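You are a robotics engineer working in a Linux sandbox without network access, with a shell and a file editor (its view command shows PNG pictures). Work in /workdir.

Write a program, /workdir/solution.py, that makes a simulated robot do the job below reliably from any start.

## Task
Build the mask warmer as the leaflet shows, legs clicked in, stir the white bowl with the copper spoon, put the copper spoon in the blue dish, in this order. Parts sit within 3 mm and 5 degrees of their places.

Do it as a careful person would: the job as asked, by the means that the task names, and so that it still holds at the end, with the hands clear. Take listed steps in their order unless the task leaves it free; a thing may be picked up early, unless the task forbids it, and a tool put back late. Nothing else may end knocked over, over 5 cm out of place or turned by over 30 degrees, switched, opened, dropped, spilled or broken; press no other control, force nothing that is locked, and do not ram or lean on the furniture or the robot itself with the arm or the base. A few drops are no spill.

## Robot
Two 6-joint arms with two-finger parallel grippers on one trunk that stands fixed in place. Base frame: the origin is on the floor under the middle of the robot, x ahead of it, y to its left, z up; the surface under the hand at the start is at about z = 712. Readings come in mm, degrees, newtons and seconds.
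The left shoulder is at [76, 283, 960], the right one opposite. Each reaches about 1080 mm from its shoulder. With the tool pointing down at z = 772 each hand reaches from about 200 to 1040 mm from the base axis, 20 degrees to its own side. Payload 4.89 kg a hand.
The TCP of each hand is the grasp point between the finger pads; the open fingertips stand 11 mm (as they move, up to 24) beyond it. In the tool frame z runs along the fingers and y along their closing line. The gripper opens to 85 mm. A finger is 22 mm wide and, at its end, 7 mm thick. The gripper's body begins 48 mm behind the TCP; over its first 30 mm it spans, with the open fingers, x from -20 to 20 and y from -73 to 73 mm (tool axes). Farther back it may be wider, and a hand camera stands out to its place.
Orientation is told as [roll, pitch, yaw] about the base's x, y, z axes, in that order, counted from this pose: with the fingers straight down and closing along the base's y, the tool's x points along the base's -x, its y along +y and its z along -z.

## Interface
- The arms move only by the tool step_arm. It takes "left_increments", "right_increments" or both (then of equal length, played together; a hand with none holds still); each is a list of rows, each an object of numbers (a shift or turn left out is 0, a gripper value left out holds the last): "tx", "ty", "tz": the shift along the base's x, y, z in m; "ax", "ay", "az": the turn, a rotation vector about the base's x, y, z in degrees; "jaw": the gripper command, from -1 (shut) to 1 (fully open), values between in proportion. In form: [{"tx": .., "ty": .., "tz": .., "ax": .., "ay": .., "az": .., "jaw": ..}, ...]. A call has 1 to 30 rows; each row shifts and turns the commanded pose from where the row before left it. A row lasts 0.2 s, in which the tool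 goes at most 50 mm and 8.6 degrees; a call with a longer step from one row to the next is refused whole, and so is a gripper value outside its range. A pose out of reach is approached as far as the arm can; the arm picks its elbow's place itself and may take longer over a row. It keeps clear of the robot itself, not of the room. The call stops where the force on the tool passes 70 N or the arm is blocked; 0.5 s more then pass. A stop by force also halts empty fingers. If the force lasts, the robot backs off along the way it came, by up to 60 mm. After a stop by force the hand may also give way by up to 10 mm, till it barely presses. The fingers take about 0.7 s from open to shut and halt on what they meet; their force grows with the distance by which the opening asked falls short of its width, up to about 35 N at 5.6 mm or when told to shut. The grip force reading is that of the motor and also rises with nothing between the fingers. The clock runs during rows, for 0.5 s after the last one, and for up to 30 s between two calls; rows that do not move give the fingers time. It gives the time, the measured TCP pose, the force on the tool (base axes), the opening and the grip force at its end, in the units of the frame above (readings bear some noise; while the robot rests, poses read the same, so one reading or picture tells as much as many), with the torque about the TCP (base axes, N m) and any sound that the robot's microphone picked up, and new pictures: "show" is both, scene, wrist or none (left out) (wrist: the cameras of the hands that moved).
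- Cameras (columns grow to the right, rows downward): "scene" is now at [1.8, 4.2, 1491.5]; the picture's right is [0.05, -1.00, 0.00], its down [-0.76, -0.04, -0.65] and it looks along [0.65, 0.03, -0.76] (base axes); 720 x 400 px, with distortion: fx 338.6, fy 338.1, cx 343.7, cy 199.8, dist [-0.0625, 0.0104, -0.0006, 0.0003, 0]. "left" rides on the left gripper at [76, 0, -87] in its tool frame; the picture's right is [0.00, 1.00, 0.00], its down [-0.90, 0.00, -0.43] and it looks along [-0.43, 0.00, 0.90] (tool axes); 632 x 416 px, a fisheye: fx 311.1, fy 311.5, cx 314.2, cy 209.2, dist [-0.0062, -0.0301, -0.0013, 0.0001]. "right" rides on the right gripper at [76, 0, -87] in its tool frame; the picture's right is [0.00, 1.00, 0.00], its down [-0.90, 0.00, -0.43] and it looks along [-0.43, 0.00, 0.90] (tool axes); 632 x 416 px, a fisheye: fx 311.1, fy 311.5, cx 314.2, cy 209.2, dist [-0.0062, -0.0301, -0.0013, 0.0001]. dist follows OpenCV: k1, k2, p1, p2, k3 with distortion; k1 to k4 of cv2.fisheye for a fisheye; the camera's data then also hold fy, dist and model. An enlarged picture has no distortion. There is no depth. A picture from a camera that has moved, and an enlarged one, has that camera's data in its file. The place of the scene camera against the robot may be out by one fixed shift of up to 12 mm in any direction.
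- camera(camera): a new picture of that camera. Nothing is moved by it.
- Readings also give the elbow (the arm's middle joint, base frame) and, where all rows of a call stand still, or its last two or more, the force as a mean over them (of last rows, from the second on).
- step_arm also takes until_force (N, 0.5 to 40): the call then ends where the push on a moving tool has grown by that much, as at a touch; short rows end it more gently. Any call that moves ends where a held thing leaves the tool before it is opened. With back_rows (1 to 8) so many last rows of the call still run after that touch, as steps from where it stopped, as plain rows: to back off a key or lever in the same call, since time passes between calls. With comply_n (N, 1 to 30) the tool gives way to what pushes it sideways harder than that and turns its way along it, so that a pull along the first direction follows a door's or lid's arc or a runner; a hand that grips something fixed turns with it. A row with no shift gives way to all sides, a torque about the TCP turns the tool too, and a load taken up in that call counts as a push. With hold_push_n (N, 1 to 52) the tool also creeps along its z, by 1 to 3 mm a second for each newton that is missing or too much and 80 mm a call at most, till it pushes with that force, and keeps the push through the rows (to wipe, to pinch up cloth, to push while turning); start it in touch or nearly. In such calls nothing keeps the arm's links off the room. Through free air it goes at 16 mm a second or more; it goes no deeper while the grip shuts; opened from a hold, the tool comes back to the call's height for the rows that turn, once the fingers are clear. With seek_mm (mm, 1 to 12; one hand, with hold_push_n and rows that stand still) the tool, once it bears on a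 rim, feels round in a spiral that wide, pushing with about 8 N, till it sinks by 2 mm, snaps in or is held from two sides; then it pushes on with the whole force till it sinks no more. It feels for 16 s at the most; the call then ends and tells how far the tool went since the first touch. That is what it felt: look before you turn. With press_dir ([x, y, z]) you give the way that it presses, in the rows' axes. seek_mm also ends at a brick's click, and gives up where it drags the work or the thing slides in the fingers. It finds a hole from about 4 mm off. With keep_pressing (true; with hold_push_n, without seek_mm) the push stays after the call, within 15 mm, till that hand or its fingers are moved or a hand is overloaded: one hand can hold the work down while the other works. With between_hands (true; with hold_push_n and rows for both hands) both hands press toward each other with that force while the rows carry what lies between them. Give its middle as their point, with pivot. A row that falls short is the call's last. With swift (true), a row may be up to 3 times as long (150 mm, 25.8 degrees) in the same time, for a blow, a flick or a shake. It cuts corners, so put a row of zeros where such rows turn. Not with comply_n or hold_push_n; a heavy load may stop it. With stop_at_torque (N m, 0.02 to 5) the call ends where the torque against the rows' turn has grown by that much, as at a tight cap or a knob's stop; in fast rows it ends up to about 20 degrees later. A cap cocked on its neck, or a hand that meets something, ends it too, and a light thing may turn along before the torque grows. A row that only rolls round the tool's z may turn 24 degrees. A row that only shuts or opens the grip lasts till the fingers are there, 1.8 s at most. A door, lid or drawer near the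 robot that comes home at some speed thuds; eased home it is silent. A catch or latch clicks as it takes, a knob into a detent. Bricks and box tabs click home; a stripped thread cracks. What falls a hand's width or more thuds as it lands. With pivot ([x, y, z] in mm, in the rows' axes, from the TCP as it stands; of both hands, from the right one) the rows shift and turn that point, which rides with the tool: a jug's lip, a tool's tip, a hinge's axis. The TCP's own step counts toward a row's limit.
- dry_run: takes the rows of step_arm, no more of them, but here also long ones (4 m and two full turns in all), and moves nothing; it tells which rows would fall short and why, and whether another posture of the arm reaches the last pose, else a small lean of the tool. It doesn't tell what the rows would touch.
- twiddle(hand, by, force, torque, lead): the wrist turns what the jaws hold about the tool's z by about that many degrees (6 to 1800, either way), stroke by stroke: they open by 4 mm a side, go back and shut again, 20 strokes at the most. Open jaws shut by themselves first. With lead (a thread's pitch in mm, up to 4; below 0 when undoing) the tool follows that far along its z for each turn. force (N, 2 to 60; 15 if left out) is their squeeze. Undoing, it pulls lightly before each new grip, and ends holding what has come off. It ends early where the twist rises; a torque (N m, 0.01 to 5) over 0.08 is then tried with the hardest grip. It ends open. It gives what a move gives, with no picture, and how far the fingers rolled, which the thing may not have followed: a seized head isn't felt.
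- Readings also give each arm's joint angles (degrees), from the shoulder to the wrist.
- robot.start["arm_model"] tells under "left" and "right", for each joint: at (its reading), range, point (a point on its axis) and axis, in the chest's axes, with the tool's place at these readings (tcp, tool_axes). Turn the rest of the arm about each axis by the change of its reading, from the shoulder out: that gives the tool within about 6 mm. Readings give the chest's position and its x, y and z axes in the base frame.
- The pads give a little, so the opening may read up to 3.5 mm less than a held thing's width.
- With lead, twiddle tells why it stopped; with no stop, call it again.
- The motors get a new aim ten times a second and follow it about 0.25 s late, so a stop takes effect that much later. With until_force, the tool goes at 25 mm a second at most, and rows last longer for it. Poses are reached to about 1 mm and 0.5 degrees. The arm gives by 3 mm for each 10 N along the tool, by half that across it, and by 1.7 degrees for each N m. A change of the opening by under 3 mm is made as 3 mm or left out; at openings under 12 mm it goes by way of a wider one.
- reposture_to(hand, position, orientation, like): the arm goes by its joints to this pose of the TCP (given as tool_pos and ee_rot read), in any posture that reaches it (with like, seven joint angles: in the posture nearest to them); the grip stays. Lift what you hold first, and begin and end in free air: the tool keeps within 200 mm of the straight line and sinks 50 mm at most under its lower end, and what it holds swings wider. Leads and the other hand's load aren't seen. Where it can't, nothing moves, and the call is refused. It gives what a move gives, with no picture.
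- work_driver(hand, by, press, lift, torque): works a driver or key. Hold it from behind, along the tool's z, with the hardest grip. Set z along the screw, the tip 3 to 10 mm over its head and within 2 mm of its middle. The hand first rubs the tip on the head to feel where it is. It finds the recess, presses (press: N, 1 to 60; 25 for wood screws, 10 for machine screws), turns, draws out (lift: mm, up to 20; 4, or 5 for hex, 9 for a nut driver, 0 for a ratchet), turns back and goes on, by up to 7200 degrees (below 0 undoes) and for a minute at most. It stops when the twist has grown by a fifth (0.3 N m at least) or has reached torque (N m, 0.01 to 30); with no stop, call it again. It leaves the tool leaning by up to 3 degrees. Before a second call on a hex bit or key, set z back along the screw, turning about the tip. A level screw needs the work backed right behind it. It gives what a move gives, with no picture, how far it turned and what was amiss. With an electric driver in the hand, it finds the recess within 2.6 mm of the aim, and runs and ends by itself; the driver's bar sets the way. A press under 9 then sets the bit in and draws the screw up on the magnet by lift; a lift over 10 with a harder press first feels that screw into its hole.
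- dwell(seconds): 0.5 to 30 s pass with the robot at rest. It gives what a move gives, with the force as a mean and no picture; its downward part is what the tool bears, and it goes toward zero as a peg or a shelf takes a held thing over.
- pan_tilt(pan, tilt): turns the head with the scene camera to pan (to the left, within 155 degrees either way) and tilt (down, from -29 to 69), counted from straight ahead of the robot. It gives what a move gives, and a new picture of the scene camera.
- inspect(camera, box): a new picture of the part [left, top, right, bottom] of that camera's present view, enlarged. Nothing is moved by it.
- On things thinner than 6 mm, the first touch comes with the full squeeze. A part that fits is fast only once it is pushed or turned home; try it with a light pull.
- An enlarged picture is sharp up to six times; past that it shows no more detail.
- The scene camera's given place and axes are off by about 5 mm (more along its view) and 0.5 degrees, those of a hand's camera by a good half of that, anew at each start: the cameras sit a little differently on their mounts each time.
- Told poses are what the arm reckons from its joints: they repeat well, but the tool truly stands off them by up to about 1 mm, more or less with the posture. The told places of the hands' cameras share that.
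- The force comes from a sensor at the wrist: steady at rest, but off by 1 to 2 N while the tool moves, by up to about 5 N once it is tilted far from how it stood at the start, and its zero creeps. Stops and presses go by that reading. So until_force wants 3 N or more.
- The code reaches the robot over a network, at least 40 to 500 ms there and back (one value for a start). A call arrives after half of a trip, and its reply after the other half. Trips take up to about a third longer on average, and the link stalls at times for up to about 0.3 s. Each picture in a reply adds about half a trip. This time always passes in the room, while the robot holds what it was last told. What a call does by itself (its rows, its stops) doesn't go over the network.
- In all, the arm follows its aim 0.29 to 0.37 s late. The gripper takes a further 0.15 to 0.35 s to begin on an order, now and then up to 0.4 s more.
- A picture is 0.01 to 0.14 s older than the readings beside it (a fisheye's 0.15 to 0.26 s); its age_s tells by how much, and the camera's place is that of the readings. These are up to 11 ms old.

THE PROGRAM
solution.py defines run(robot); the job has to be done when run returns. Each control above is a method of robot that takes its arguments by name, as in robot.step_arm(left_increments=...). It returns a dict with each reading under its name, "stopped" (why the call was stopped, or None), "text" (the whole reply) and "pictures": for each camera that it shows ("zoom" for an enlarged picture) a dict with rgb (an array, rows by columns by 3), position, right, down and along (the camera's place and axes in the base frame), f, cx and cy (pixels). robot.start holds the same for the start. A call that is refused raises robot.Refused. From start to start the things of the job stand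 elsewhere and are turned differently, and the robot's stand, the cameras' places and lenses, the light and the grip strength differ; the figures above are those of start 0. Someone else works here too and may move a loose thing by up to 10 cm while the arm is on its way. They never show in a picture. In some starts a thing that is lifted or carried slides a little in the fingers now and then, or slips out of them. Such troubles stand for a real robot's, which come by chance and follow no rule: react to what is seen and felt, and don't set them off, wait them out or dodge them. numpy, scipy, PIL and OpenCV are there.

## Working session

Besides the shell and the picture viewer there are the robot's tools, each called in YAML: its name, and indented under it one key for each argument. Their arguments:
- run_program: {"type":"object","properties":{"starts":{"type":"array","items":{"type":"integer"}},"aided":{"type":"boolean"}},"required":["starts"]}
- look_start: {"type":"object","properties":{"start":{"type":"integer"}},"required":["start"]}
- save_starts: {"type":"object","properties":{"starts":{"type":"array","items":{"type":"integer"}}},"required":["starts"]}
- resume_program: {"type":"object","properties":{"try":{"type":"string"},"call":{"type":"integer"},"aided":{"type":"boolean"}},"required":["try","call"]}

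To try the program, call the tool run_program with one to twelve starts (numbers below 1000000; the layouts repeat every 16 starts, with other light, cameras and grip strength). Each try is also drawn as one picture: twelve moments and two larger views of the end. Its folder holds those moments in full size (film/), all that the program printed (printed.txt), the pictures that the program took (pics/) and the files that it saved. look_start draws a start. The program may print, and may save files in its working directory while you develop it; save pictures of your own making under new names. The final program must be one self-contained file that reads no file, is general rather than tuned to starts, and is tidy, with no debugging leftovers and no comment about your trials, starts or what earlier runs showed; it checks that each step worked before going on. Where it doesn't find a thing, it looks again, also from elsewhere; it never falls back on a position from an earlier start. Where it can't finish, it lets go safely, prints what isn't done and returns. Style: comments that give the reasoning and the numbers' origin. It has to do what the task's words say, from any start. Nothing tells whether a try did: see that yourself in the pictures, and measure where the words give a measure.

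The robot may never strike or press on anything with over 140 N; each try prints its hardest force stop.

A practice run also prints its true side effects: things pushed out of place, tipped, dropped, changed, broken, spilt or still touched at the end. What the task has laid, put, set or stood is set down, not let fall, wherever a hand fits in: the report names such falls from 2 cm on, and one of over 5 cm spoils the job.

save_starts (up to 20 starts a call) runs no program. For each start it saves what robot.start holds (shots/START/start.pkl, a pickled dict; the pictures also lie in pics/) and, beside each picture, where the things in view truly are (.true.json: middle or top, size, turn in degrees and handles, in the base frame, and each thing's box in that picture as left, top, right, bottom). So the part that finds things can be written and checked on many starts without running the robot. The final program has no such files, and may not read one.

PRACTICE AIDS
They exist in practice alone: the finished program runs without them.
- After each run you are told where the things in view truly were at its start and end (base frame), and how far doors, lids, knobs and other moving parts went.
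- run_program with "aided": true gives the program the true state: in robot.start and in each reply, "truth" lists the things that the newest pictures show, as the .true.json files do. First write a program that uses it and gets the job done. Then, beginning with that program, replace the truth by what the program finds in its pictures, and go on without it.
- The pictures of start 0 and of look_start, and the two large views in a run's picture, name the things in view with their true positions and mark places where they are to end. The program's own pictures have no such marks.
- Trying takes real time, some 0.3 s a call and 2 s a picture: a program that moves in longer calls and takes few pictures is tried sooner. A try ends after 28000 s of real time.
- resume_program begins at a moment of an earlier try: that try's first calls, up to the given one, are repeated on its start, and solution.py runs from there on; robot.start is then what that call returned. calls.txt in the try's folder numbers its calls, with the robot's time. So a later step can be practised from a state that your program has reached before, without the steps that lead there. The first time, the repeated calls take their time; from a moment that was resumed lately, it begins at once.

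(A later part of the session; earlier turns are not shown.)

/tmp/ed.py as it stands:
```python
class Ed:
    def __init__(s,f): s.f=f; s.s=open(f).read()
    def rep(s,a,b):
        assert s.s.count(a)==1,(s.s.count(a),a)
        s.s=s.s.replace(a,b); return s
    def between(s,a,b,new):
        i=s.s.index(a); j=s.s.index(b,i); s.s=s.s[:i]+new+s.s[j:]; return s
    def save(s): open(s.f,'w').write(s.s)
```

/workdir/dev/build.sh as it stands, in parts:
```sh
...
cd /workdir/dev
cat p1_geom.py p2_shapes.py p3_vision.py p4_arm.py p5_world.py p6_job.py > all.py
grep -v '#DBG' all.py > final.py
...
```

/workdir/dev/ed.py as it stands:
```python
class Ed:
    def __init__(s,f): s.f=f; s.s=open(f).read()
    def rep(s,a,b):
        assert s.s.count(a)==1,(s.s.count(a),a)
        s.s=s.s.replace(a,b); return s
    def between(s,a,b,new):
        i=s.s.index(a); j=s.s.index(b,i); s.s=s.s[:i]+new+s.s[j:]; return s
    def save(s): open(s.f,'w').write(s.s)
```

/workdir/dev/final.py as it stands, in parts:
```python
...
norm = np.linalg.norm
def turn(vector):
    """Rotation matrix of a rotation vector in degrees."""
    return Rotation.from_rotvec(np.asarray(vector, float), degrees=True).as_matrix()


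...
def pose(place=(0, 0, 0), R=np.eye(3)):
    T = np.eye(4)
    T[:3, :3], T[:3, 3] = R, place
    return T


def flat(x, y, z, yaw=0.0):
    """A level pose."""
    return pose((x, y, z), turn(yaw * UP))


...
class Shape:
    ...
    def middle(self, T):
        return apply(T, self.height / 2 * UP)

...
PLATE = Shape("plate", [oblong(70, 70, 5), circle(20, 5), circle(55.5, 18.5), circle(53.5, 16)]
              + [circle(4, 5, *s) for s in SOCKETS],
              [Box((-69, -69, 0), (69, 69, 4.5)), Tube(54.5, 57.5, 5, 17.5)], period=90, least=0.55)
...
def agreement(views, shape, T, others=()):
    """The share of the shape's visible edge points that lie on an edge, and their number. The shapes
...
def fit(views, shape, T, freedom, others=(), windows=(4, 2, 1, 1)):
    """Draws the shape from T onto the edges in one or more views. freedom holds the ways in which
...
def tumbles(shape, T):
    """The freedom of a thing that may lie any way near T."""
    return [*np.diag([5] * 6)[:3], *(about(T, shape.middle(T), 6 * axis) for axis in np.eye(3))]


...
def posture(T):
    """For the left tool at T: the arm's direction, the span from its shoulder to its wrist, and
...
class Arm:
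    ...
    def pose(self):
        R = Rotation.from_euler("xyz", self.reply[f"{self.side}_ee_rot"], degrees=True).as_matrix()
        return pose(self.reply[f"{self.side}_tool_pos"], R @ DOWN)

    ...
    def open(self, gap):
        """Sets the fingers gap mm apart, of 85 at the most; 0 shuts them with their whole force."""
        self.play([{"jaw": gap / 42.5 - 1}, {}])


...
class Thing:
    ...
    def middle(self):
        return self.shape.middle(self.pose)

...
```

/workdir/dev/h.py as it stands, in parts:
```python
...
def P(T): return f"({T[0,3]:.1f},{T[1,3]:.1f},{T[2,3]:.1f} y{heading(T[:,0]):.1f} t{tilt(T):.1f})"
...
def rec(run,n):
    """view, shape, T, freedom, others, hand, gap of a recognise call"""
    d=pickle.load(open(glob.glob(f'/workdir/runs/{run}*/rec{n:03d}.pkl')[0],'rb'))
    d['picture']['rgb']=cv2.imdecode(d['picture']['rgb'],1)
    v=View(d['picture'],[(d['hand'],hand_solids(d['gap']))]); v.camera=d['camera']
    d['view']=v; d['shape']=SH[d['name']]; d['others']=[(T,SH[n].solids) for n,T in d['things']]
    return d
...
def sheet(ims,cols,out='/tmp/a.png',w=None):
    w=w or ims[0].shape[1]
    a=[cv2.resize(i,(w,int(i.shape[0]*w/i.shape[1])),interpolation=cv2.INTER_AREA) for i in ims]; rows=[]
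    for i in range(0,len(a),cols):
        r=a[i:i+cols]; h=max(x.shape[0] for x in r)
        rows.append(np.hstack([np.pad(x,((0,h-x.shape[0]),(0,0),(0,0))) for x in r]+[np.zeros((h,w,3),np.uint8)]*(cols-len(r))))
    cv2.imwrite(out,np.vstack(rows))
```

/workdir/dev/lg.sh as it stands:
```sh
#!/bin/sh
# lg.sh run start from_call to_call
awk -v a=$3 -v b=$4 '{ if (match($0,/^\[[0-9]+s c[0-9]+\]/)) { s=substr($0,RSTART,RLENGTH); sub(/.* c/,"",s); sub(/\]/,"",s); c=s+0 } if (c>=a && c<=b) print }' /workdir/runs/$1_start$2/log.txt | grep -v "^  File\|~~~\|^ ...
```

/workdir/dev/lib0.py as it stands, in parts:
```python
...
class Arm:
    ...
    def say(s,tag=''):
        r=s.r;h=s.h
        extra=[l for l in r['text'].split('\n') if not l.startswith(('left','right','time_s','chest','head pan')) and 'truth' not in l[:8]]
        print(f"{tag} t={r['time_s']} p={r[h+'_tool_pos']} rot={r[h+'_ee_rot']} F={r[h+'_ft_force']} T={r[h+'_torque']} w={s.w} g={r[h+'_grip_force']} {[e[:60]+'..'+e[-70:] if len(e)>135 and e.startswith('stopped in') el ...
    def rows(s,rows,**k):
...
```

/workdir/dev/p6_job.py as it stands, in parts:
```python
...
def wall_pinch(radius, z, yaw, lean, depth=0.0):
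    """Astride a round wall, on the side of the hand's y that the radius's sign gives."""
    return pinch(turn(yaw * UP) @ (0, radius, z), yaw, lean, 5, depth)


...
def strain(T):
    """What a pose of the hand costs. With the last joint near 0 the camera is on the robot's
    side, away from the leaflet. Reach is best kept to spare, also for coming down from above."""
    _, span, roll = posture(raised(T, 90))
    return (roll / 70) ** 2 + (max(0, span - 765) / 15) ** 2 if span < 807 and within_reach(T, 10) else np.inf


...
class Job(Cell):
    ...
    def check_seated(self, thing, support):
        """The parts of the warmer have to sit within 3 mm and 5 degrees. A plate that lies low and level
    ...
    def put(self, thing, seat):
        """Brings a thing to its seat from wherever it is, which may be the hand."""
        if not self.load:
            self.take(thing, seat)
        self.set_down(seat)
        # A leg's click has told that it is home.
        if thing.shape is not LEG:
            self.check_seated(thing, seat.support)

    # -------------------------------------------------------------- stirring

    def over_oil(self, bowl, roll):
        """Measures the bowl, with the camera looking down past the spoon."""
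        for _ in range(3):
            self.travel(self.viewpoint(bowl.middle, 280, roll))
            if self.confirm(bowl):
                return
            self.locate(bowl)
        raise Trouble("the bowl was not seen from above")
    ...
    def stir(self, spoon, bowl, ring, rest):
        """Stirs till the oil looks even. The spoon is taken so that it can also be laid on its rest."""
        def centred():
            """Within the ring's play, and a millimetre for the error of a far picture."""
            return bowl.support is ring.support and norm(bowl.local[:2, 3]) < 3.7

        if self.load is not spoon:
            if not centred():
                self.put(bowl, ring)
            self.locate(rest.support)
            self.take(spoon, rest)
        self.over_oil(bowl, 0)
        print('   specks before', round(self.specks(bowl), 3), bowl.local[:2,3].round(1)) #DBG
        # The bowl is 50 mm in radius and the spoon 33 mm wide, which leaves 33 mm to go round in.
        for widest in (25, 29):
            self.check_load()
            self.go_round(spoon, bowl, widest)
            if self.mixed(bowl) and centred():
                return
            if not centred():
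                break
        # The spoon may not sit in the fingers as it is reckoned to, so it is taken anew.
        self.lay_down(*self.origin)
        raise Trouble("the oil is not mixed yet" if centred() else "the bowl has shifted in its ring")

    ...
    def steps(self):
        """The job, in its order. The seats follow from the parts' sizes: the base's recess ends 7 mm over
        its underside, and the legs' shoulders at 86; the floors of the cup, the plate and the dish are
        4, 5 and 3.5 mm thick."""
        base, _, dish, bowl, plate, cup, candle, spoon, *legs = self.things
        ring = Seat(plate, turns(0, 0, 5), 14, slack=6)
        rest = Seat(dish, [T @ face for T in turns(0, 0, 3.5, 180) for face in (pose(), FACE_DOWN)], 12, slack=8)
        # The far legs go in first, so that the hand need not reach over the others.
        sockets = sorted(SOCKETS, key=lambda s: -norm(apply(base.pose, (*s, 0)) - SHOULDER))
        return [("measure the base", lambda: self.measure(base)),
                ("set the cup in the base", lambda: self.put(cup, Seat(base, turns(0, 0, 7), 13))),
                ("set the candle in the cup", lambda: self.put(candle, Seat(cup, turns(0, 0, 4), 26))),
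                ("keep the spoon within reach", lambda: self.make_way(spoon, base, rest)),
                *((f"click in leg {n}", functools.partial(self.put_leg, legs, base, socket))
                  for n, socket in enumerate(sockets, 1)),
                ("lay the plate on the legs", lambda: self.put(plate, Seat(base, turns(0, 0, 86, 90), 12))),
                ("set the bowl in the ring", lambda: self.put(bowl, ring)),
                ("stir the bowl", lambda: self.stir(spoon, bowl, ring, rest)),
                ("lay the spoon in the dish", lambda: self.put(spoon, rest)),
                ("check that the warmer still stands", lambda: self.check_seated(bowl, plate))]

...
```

View /workdir/runs/057_start127/film.png

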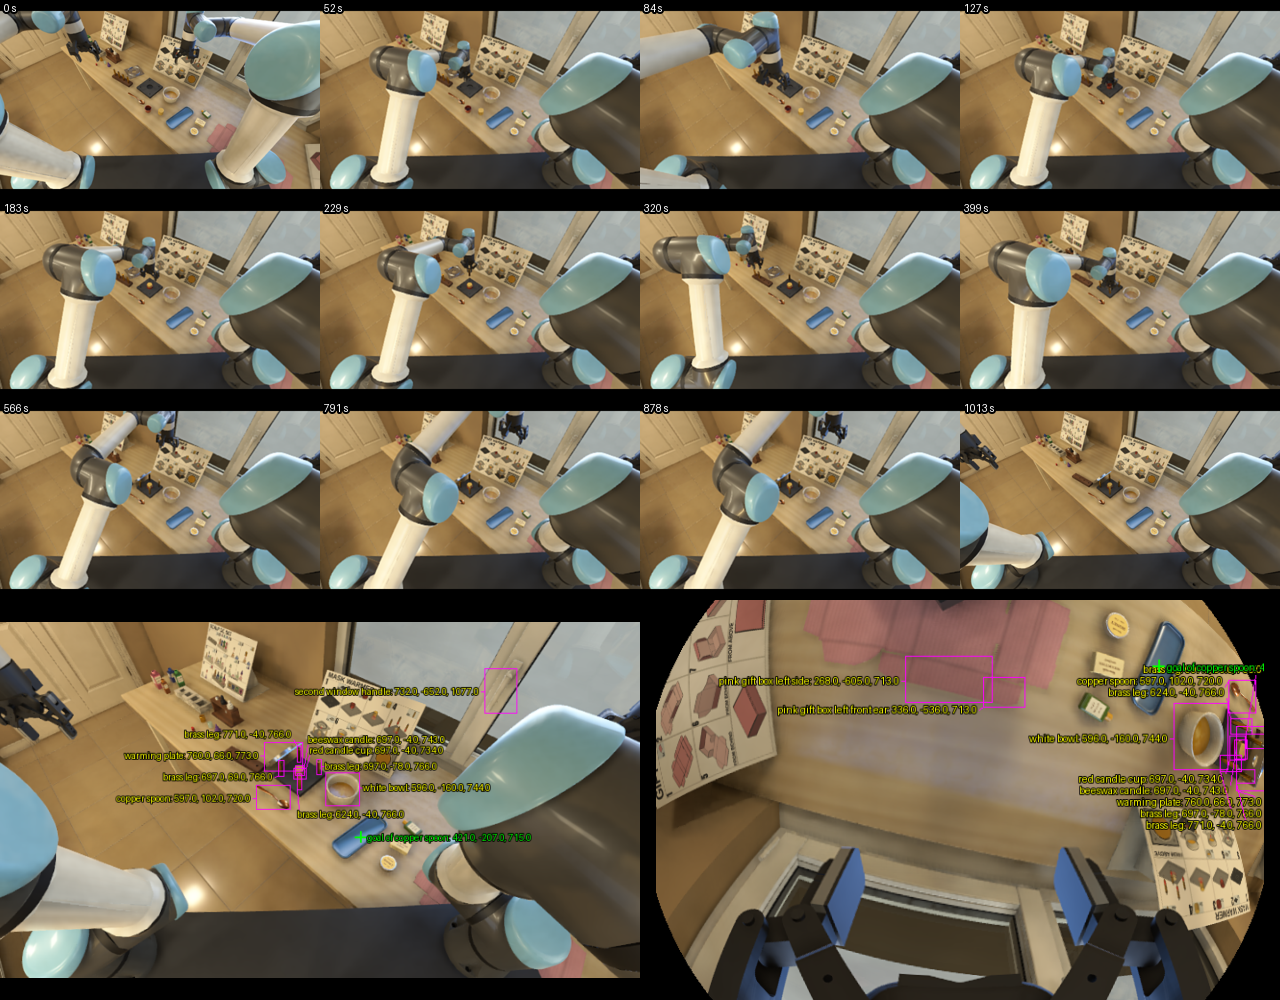

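```bash
cd /workdir/dev; ls /workdir/runs/057_start127/pics | grep png | awk -F_ '$1>=183 && $1<=196' | tr '\n' ' '; python - <<'E'
exec(open('/workdir/dev/h.py').read())
fs=[f for f in sorted(glob.glob('/workdir/runs/057_start127/pics/*.png')) if 183<=int(f.split('/')[-1][:3])<=196]
sheet([cv2.imread(f) for f in fs[:6]],3,w=480)
E
grep -h "left the tool" /workdir/runs/0[345]*_start*/log.txt | grep -v Trouble | grep -v TROUBLE | sed 's/stopped in//; s/(left hand).*//' | cut -c1-100 | tail -40
```

```text
185_zoom.png 189_left.png 192_zoom.png 194_left.png 195_zoom.png [102s c53]     [464.6, -50.1, 788.7] w 16.8 g 1.9 F [0.2, 0.1, -0.2] [' row 7 
[281s c153]     [720.4, 127.0, 896.3] w 0.0 g 28.2 F [0.4, -0.2, 0.0] ['heard: thud', ' row 18 
[321s c176]     [643.4, 229.5, 1029.4] w 0.0 g 31.5 F [-0.1, -0.8, 0.9] ['heard: thud, thud', ' row 
[417s c228]     [917.0, 194.7, 912.8] w 0.0 g 29.4 F [-0.1, -0.3, 0.1] ['heard: thud', ' row 30 
[441s c241]     [942.3, 163.5, 809.9] w 0.0 g 31.5 F [0.5, 0.2, 0.1] [' row 9 
[164s c79]     [841.9, 78.7, 896.9] w 0.0 g 18.1 F [0.6, 0.3, -0.1] ['heard: thud', ' row 13 
[72s c32]     [606.7, 60.6, 780.7] w 36.0 g 0.1 F [0.0, 0.2, 0.1] [' row 10 
[293s c129]     [675.5, -180.0, 765.0] w 0.0 g 27.2 F [0.3, -1.0, 0.2] [' row 4 
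[598s c270]     [648.1, -77.4, 966.6] w 0.0 g 15.9 F [-0.6, -0.2, 0.4] [' row 14 
[130s c56]     [616.4, -13.9, 818.4] w 0.0 g 15.8 F [0.6, -0.3, -0.8] [' row 5 
[434s c201]     [758.2, 5.9, 859.2] w 0.0 g 24.5 F [-0.6, 1.5, 1.0] ['heard: thud', ' row 14 
[643s c287]     [780.5, -63.4, 956.9] w 0.0 g 29.7 F [-1.8, -1.2, -3.3] [' row 14 
[526s c213]     [841.6, 40.7, 828.2] w 0.0 g 18.7 F [0.1, -0.7, 1.1] [' row 4 
[304s c135]     [736.3, 114.9, 846.0] w 0.0 g 24.8 F [-0.4, 0.7, -0.2] [' row 14 
[114s c34]     [618.5, -6.7, 801.7] w 23.0 g 1.5 F [0.7, -0.1, -1.1] [' row 12 
[137s c53]     [605.9, -158.7, 791.8] w 18.0 g 1.3 F [0.5, 0.9, -0.5] [' row 8 
[447s c181]     [926.0, 79.5, 772.2] w 0.0 g 26.0 F [-0.2, -0.2, -0.5] [' row 8 
[144s c55]     [739.6, -32.8, 817.8] w 0.0 g 10.4 F [-0.9, 0.5, 1.4] [' row 11 
[399s c178]     [773.4, 45.4, 771.0] w 0.0 g 30.8 F [-0.7, 0.4, -0.6] [' row 9 
[394s c180]     [821.9, 55.8, 770.9] w 0.0 g 19.4 F [0.6, 0.4, 0.0] [' row 9 
[415s c187]     [675.9, -61.6, 860.0] w 0.0 g 25.4 F [0.4, 1.0, 1.0] [' row 5 
[91s c32]     [398.0, -49.3, 774.5] w 36.5 g 0.2 F [0.5, 0.0, -0.2] [' row 7 
[449s c181]     [684.0, -49.6, 859.8] w 0.0 g 16.2 F [0.1, 0.9, 0.7] [' row 16 
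```

View /tmp/a.png

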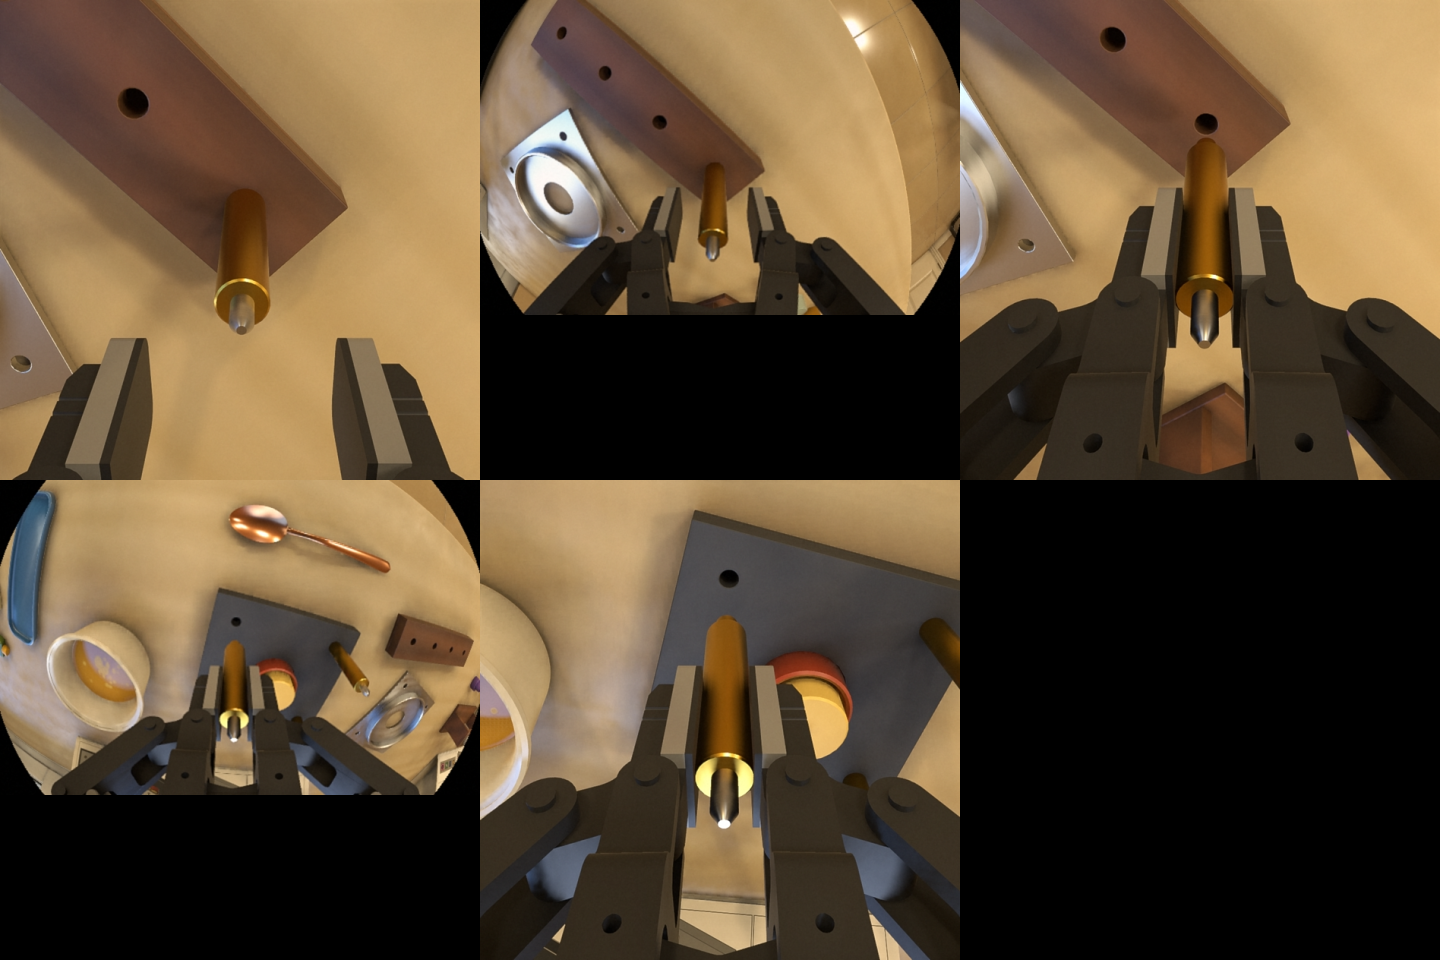

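```bash
cd /workdir/dev; ls /workdir/runs/057_start127/pics | grep png | awk -F_ '$1>=210 && $1<=245' | tr '\n' ' '; python - <<'E'
exec(open('/workdir/dev/h.py').read())
fs=[f for f in sorted(glob.glob('/workdir/runs/057_start127/pics/*.png')) if 219<=int(f.split('/')[-1][:3])<=240]
print(fs)
sheet([cv2.imread(f) for f in fs[:6]],3,w=480)
E
```

```text
210_left.png 214_left.png 217_left.png 224_zoom.png 226_left.png 228_left.png 232_left.png 234_zoom.png 236_zoom.png 237_zoom.png 238_zoom.png 239_zoom.png 243_left.png 245_zoom.png ['/workdir/runs/057_start127/pics/224_zoom.png', '/workdir/runs/057_start127/pics/226_left.png', '/workdir/runs/057_start127/pics/228_left.png', '/workdir/runs/057_start127/pics/232_left.png', '/workdir/runs/057_start127/pics/234_zoom.png', '/workdir/runs/057_start127/pics/236_zoom.png', '/workdir/runs/057_start127/pics/237_zoom.png', '/workdir/runs/057_start127/pics/238_zoom.png', '/workdir/runs/057_start127/pics/239_zoom.png']
```

View /tmp/a.png

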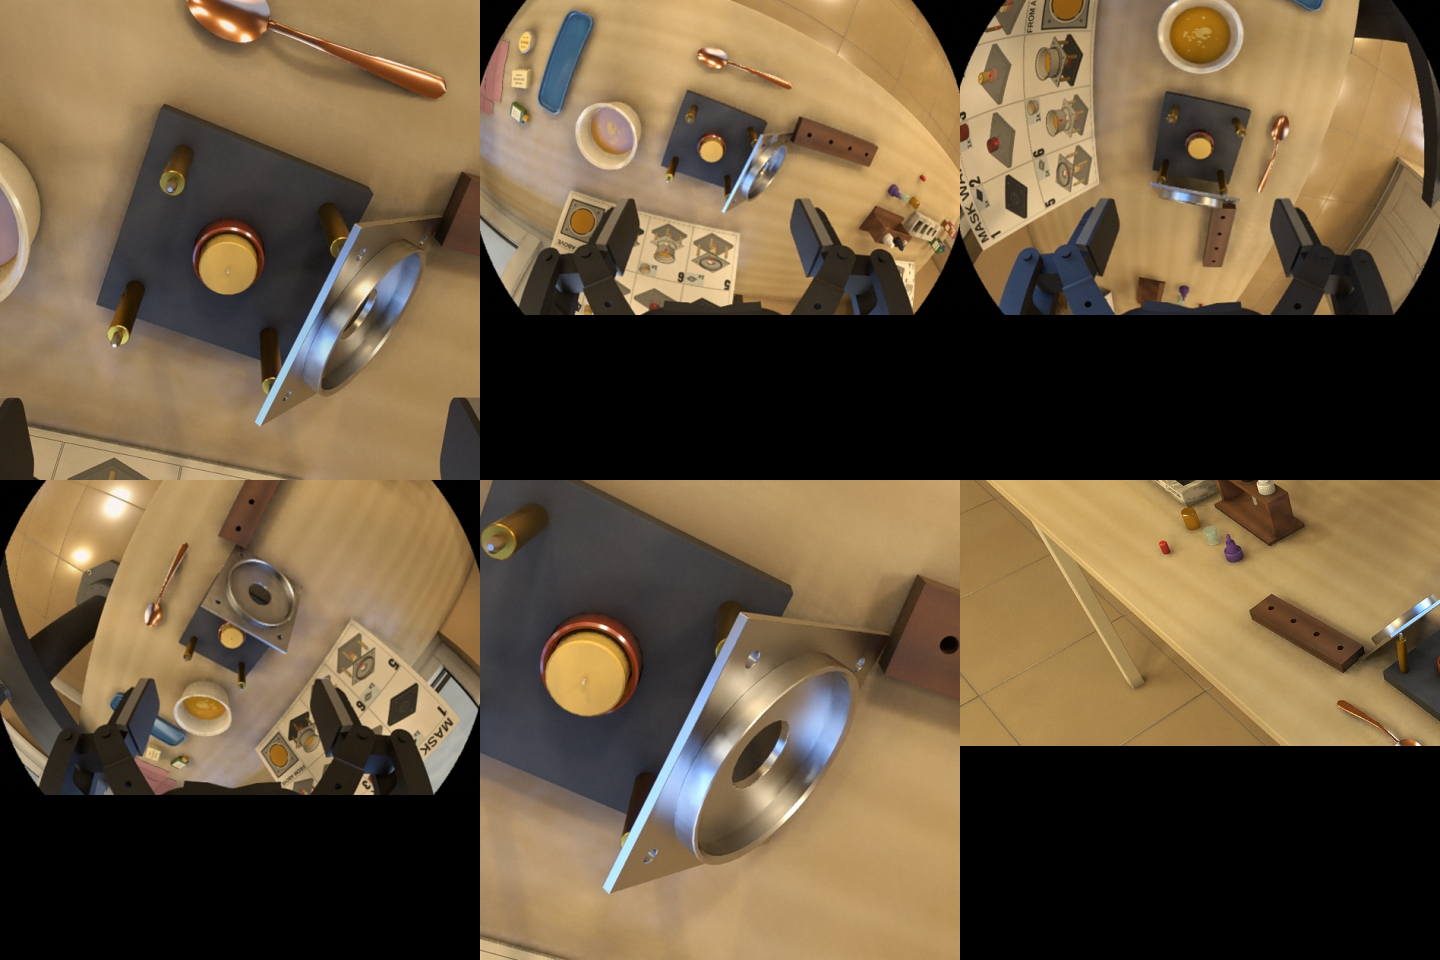

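```bash
cd /workdir/dev; python - <<'E'
from ed import Ed
Ed('p6_job.py').rep('''            self.check_seated(thing, seat.support)

''','''            self.check_seated(thing, seat.support)

    def put_bowl(self, bowl, ring):
        """The plate has a millimetre of play on its pins, which leaves the bowl 2 mm off the plate's
        middle if it is to be within 3 of the base's too. A second or third try mostly does that."""
        for _ in range(3):
            self.put(bowl, ring)
            if norm(bowl.local[:2, 3]) < 2:
                break

''').rep('''            if not centred():
                self.put(bowl, ring)''','''            if not centred():
                self.put_bowl(bowl, ring)''').rep('lambda: self.put(bowl, ring)','lambda: self.put_bowl(bowl, ring)').save()
E
./lg.sh 057 126 258 272 200; cat mkstage.py | head -60; python - <<'E'
exec(open('/workdir/dev/h.py').read())
# pose of the leaning plate, and which ring grips could be reached
base=flat(697,-4,712.1,45)
r=rec('057_start127',53); v=r['view']
best=[]
for t in range(45,76,4):
  for off in range(-40,41,8):
    foot=52+3+98.5/np.tan(np.radians(t))
    T=base@pose((foot,off,0),turn((0,t,0)))@pose((-70,0,0))
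    F=fit([v],PLATE,T,tumbles(PLATE,T),r['others'])
    best.append((agreement([v],PLATE,F,r['others'])[0],t,off,F))
best.sort(key=lambda b:-b[0])
for b in best[:8]: print(round(b[0],2),b[1:3],P(b[3]),PLATE.middle(b[3]))
F=best[0][3]
for yaw in np.arange(0,360,22.5):
  for side in (-1,1):
    for lean in (-28,-21,0,21,28):
        g=wall_pinch(55.7*side,5,yaw,(0,lean),6); H=F@g
        s=strain(H)
        if s<np.inf: print(yaw,side,lean,'lean from vertical',round(np.degrees(np.arccos(-H[2,2]))),np.round(posture(H)),round(s,1),H[:3,3].round())
E
```

```text
[568s c258] #78 borne_out spoon ok (678.4,86.1,712.6 y-1.1 t0.0) d=[-0.8 -0.3 0. ] r=[ 0. 0. -0.] ag=0.73/260 col=0.84
[568s c258] #79 borne_out spoon ok (678.1,87.4,713.5 y-0.8 t8.7) d=[-0.8 0.2 0.6] r=[3.3 0.1 0.2] ag=0.83/260 col=0.82
[568s c258] #80 borne_out spoon ok (677.0,83.1,730.1 y-4.9 t173.5) d=[ 2.4 -2.7 0. ] r=[-0. -0. -2.1] ag=0.55/260 col=0.86
[568s c258] #81 borne_out spoon NO (666.3,87.9,732.6 y-1.8 t0.0) d=[ 0.7 -1.2 0. ] r=[ 0. 0. -0.3] ag=0.51/252 col=0.84
[568s c258] #82 borne_out spoon ok (678.5,86.1,729.7 y-1.8 t176.5) d=[2.8 0.2 2.9] r=[ 5.2 -0.7 0.4] ag=0.62/260 col=0.86
 ranked spoon 2 [(0.66, '(678.4,86.1,712.6 y-1.1 t0.0)'), (0.64, '(678.1,87.4,713.5 y-0.8 t8.7)'), (0.5, '(677.0,83.1,730.1 y-4.9 t173.5)')]
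[568s c258] seek ('spoon', '(678.4,86.1,712.6 y-1.1 t0.0)')
[568s c258] pick ('spoon', '(678.4,86.1,712.6 y-1.1 t0.0)', ([-22., 462., 19.]), [[0.41, 0.0, -0.91], [-57.45, 0.0, 26.7]], 'camx', np.float64(-0.9))
[577s c261] #83 confirm spoon ok (684.4,85.5,712.6 y-0.9 t0.0) d=[ 6. -0.5 0. ] r=[0. 0. 0.2] ag=0.57/128 col=0.51
[582s c263] creep (False, ([-0.2, 0. , 0.1]), [0.3, 0.1, 1.3], '')
[583s c264] creep (True, ([-0.5, 0. , 3.4]), [0.9, 0.5, 1.4], '')
[583s c265] #84 confirm spoon NO (686.0,85.0,712.6 y-1.7 t0.0) d=[ 1.6 -0.5 0. ] r=[ 0. 0. -0.9] ag=0.51/113 col=0.76
[583s c265] #85 confirm spoon ok (675.8,85.2,716.4 y-1.5 t0.0) d=[-8.6 -0.3 3.8] r=[ 0. 0. -0.7] ag=0.64/108 col=0.69
[583s c265] TROUBLE the spoon is not between the fingers
Trouble (stir the bowl): the spoon is not between the fingers
[595s c269] #86 spot dish ok (551.3,-244.2,712.6 y139.0 t0.0) d=[-1.3 -0. 0. ] r=[ 0. 0. -0.] ag=0.87/182 col=1.00
[599s c272] #87 spot dish ok (550.9,-243.9,712.6 y139.0 t0.0) d=[-0.4 0.3 0. ] r=[ 0. 0. -0.] ag=0.86/182 col=1.00
 ranked spoon 1 [(0.51, '(679.1,86.3,712.6 y-1.1 t0.0)'), (0.47, '(677.3,87.5,715.4 y-0.8 t7.2)'), (0.42, '(674.2,86.2,730.1 y-2.5 t173.5)')]
# mkstage.py run recN table "mount" first_step "extra code"
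exec(open('h.py').read())
run,n,table,mount,first,extra=sys.argv[1:7]
d=rec(run,int(n)); items=[(a,T.round(4).tolist()) for a,T in d['things']]+[(d['name'],d['F'].round(4).tolist())]
s0=pickle.load(open('/workdir/shots/0/start.pkl','rb'))
open('stage.py','w').write(f'''

def _run(robot):
    robot.start=dict(robot.start,pictures=dict(left=robot.camera(camera="left")["pictures"]["left"],scene=robot.camera(camera="scene")["pictures"]["scene"]))
    job=Job(robot); job.table={table}; job.mount_error=np.array({mount}); job.calibrated=True
    items={items}
    def get(shape): return [Thing(shape,pose(np.array(T)[:3,3],Rotation.from_matrix(np.array(T)[:3,:3]).as_matrix())) for a,T in items if a==shape.name]
    job.things=sum([get(s) for s in (BASE, BLOCK, DISH, BOWL, PLATE, CUP, CANDLE, SPOON, LEG)],[])
    base, block, dish, bowl, plate, cup, candle, spoon, *legs = job.things
    job.ground=[t.points[:,:2] for t in job.things]
    for t,s in [(cup,base),(candle,cup),(plate,base),(bowl,plate)]:
        if apart(t.pose,s.pose)<8: t.put(t.pose,s)
    for t in legs: t.put(t.pose,base if apart(t.pose,base.pose)<80 else block)
    {extra}
    steps=job.steps()[{first}:]
    while steps and job.attempt(*steps[0]): steps.pop(0)
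    job.attempt("take the hand away", job.withdraw)
    print("Not done: " + "; ".join(task for task, _ in steps) + "." if steps else "The job is done.")
''')
0.72 (53, 8) (754.0,61.2,768.5 y44.1 t52.0) [759.08  66.37 774.22]
0.44 (57, 8) (751.3,58.8,768.5 y44.0 t55.3) [756.56  64.24 773.73]
0.36 (53, 0) (758.3,57.7,765.6 y50.5 t52.0) [763.62  62.66 771.32]
0.3 (69, 16) (735.0,53.7,776.1 y46.9 t67.2) [741.04  59.76 779.71]
0.29 (69, 8) (739.3,49.8,775.3 y49.7 t67.1) [745.39  55.79 778.94]
0.28 (53, 16) (747.2,67.4,770.2 y44.3 t52.2) [752.31  72.59 775.87]
0.27 (69, 0) (744.7,42.8,778.8 y45.5 t67.7) [750.74  48.87 782.31]
0.27 (61, 8) (745.5,55.8,775.2 y44.7 t59.8) [751.13  61.51 779.82]
0.0 -1 -28 lean from vertical 24 [-12. 769.  55.] 2.1 [807.  36. 795.]
0.0 -1 -21 lean from vertical 31 [-11. 783.  51.] 4.8 [808.  37. 794.]
0.0 1 -28 lean from vertical 24 [ -8. 669.  50.] 0.5 [728. 115. 794.]
0.0 1 -21 lean from vertical 31 [ -6. 684.  46.] 0.4 [729. 115. 792.]
0.0 1 0 lean from vertical 52 [ -2. 736.  33.] 0.2 [731. 117. 786.]
0.0 1 21 lean from vertical 73 [ -0. 799.  16.] 6.1 [735. 121. 782.]
22.5 1 -28 lean from vertical 27 [-10. 720.  70.] 1.0 [724. 100. 810.]
22.5 1 -21 lean from vertical 33 [ -8. 723.  67.] 0.9 [725. 102. 809.]
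22.5 1 0 lean from vertical 52 [ -3. 733.  57.] 0.7 [724. 105. 803.]
22.5 1 21 lean from vertical 72 [  1. 754.  40.] 0.3 [726. 110. 799.]
22.5 1 28 lean from vertical 78 [  2. 765.  33.] 0.2 [727. 112. 798.]
45.0 -1 21 lean from vertical 68 [ -1. 803.  71.] 7.5 [815.  73. 754.]
45.0 -1 28 lean from vertical 74 [ -0. 797.  66.] 5.0 [815.  75. 752.]
45.0 1 -28 lean from vertical 36 [-12. 779.  89.] 6.1 [728.  83. 823.]
45.0 1 -21 lean from vertical 39 [-10. 769.  87.] 3.7 [727.  85. 822.]
45.0 1 0 lean from vertical 52 [ -4. 737.  80.] 1.3 [725.  88. 817.]
45.0 1 21 lean from vertical 68 [  0. 710.  70.] 1.0 [725.  95. 815.]
45.0 1 28 lean from vertical 74 [  2. 703.  64.] 0.8 [725.  97. 814.]
67.5 -1 21 lean from vertical 62 [  0. 750. 102.] 2.1 [806.  91. 746.]
67.5 -1 28 lean from vertical 67 [  1. 726. 103.] 2.2 [805.  93. 745.]
67.5 1 0 lean from vertical 52 [ -6. 749. 104.] 2.2 [732.  71. 827.]
67.5 1 21 lean from vertical 62 [ -1. 675. 104.] 2.2 [730.  77. 826.]
67.5 1 28 lean from vertical 67 [  0. 649. 105.] 2.2 [729.  79. 826.]
90.0 -1 0 lean from vertical 52 [ -3. 801. 124.] 10.4 [795. 101. 743.]
90.0 -1 21 lean from vertical 55 [  1. 704. 132.] 3.6 [791. 107. 744.]
90.0 -1 28 lean from vertical 57 [  2. 672. 137.] 3.8 [790. 109. 744.]
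90.0 1 0 lean from vertical 52 [ -7. 766. 128.] 4.4 [745.  54. 830.]
90.0 1 21 lean from vertical 55 [ -3. 662. 137.] 3.9 [742.  60. 832.]
90.0 1 28 lean from vertical 57 [ -2. 627. 143.] 4.2 [741.  61. 832.]
112.5 -1 0 lean from vertical 52 [ -2. 782. 146.] 6.5 [778. 115. 746.]
112.5 -1 21 lean from vertical 47 [  0. 672. 159.] 5.1 [774. 119. 749.]
112.5 -1 28 lean from vertical 47 [  1. 637. 165.] 5.5 [772. 120. 750.]
112.5 1 0 lean from vertical 52 [ -7. 785. 151.] 9.8 [762.  40. 827.]
112.5 1 21 lean from vertical 47 [ -5. 673. 166.] 5.7 [758.  45. 831.]
135.0 -1 0 lean from vertical 52 [ -2. 763. 168.] 5.8 [760. 122. 755.]
135.0 1 28 lean from vertical 37 [  -8.  670. -164.] 5.5 [775.  36. 824.]
157.5 -1 21 lean from vertical 33 [  -4.  661. -155.] 4.9 [740. 124. 775.]
157.5 -1 28 lean from vertical 28 [  -4.  635. -150.] 4.6 [739. 123. 777.]
157.5 1 21 lean from vertical 33 [ -10.  740. -148.] 4.5 [794.  32. 810.]
157.5 1 28 lean from vertical 28 [ -11.  717. -144.] 4.2 [792.  32. 811.]
180.0 -1 -21 lean from vertical 73 [  -0.  799. -164.] 11.6 [735. 121. 782.]
180.0 -1 0 lean from vertical 52 [  -2.  736. -147.] 4.4 [731. 117. 786.]
180.0 -1 21 lean from vertical 31 [  -6.  684. -134.] 3.6 [729. 115. 792.]
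180.0 -1 28 lean from vertical 24 [  -8.  669. -130.] 3.5 [728. 115. 794.]
180.0 1 21 lean from vertical 31 [ -11.  783. -129.] 7.7 [808.  37. 794.]
180.0 1 28 lean from vertical 24 [ -12.  769. -125.] 4.7 [807.  36. 795.]
202.5 -1 -28 lean from vertical 78 [   2.  765. -147.] 4.5 [727. 112. 798.]
202.5 -1 -21 lean from vertical 72 [   1.  754. -140.] 4.0 [726. 110. 799.]
202.5 -1 0 lean from vertical 52 [  -3.  733. -123.] 3.1 [724. 105. 803.]
202.5 -1 21 lean from vertical 33 [  -8.  723. -113.] 2.6 [725. 102. 809.]
202.5 -1 28 lean from vertical 27 [ -10.  720. -110.] 2.5 [724. 100. 810.]
225.0 -1 -28 lean from vertical 74 [   2.  703. -116.] 2.7 [725.  97. 814.]
225.0 -1 -21 lean from vertical 68 [   0.  710. -110.] 2.5 [725.  95. 815.]
225.0 -1 0 lean from vertical 52 [  -4.  737. -100.] 2.0 [725.  88. 817.]
225.0 -1 21 lean from vertical 39 [-10. 769. -93.] 3.9 [727.  85. 822.]
225.0 -1 28 lean from vertical 36 [-12. 779. -91.] 6.2 [728.  83. 823.]
225.0 1 -28 lean from vertical 74 [  -0.  797. -114.] 6.8 [815.  75. 752.]
225.0 1 -21 lean from vertical 68 [  -1.  803. -109.] 8.9 [815.  73. 754.]
247.5 -1 -28 lean from vertical 67 [  0. 649. -75.] 1.2 [729.  79. 826.]
247.5 -1 -21 lean from vertical 62 [ -1. 675. -76.] 1.2 [730.  77. 826.]
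247.5 -1 0 lean from vertical 52 [ -6. 749. -76.] 1.2 [732.  71. 827.]
247.5 1 -28 lean from vertical 67 [  1. 726. -77.] 1.2 [805.  93. 745.]
247.5 1 -21 lean from vertical 62 [  0. 750. -78.] 1.2 [806.  91. 746.]
270.0 -1 -28 lean from vertical 57 [ -2. 627. -37.] 0.3 [741.  61. 832.]
270.0 -1 -21 lean from vertical 55 [ -3. 662. -43.] 0.4 [742.  60. 832.]
270.0 -1 0 lean from vertical 52 [ -7. 766. -52.] 1.7 [745.  54. 830.]
270.0 1 -28 lean from vertical 57 [  2. 672. -43.] 0.4 [790. 109. 744.]
270.0 1 -21 lean from vertical 55 [  1. 704. -48.] 0.5 [791. 107. 744.]
270.0 1 0 lean from vertical 52 [ -3. 801. -56.] 7.9 [795. 101. 743.]
292.5 -1 -28 lean from vertical 47 [ -5. 638.  -7.] 0.0 [757.  46. 831.]
292.5 -1 -21 lean from vertical 47 [ -5. 673. -14.] 0.0 [758.  45. 831.]
292.5 -1 0 lean from vertical 52 [ -7. 785. -29.] 5.4 [762.  40. 827.]
292.5 1 -28 lean from vertical 47 [  1. 637. -15.] 0.0 [772. 120. 750.]
292.5 1 -21 lean from vertical 47 [  0. 672. -21.] 0.1 [774. 119. 749.]
292.5 1 0 lean from vertical 52 [ -2. 782. -34.] 2.4 [778. 115. 746.]
315.0 -1 -28 lean from vertical 37 [ -8. 670.  16.] 0.1 [775.  36. 824.]
315.0 -1 -21 lean from vertical 39 [ -8. 701.  11.] 0.0 [776.  35. 823.]
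315.0 1 -28 lean from vertical 37 [ -1. 624.   8.] 0.0 [754. 125. 761.]
315.0 1 -21 lean from vertical 39 [ -1. 657.   3.] 0.0 [756. 125. 760.]
315.0 1 0 lean from vertical 52 [ -2. 763. -12.] 0.1 [760. 122. 755.]
337.5 -1 -28 lean from vertical 28 [-11. 717.  36.] 0.3 [792.  32. 811.]
337.5 -1 -21 lean from vertical 33 [-10. 740.  32.] 0.2 [794.  32. 810.]
337.5 1 -28 lean from vertical 28 [ -4. 635.  30.] 0.2 [739. 123. 777.]
337.5 1 -21 lean from vertical 33 [ -4. 661.  25.] 0.1 [740. 124. 775.]
337.5 1 0 lean from vertical 52 [ -2. 747.  10.] 0.0 [743. 123. 769.]
```

```bash
cd /workdir/dev; ls; cat build.sh; wc -l p*.py; grep -n "put_bowl" -r p*.py
```

```text
all.py
ba.py
ba2.py
ba3.py
ba4.py
blob.py
build.sh
dbg.py
e.py
e1.py
e2.py
e3.py
e4.py
e5.py
ed.py
ex.sh
fade.py
final.py
fixes.pkl
geo.pkl
geo.py
h.py
kin.py
layouts.json
lg.sh
lib0.py
mkstage.py
mont.py
obs.py
ov.py
p1_geom.py
p2.bak
p2_shapes.py
p3.bak
p3_vision.py
p4_arm.py
p5.bak
p5_world.py
p6.bak
p6_job.py
probe2.py
probe_stir.py
recs.py
s1.py
s2.py
st.py
stage.py
sum.sh
sv.py
sv2.pkl
sv2.py
t1.py
t10.py
t11.py
t12.py
t13.py
t14.py
t15.py
t16.py
t17.py
t18.py
t19.py
t2.py
t20.py
t21.py
t22.py
t23.py
t24.py
t25.py
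t26.py
t27.py
t3.py
t4.py
t5.py
t6.py
t7.py
t8.py
t9.py
util.py
vt.py
#!/bin/sh
cd /workdir/dev
cat p1_geom.py p2_shapes.py p3_vision.py p4_arm.py p5_world.py p6_job.py > all.py
grep -v '#DBG' all.py > final.py
if [ "$1" = final ]; then cp final.py ../solution.py; else cat all.py dbg.py $1 > ../solution.py; fi
python -c "import time;t=time.time();exec(open('/workdir/solution.py').read());print('ok',round(time.time()-t,1))"
   87 p1_geom.py
  244 p2_shapes.py
  244 p3_vision.py
  129 p4_arm.py
  330 p5_world.py
  552 p6_job.py
   13 probe2.py
   20 probe_stir.py
 1619 total
p6_job.py:382:    def put_bowl(self, bowl, ring):
p6_job.py:447:                self.put_bowl(bowl, ring)
p6_job.py:531:                ("set the bowl in the ring", lambda: self.put_bowl(bowl, ring)),
```

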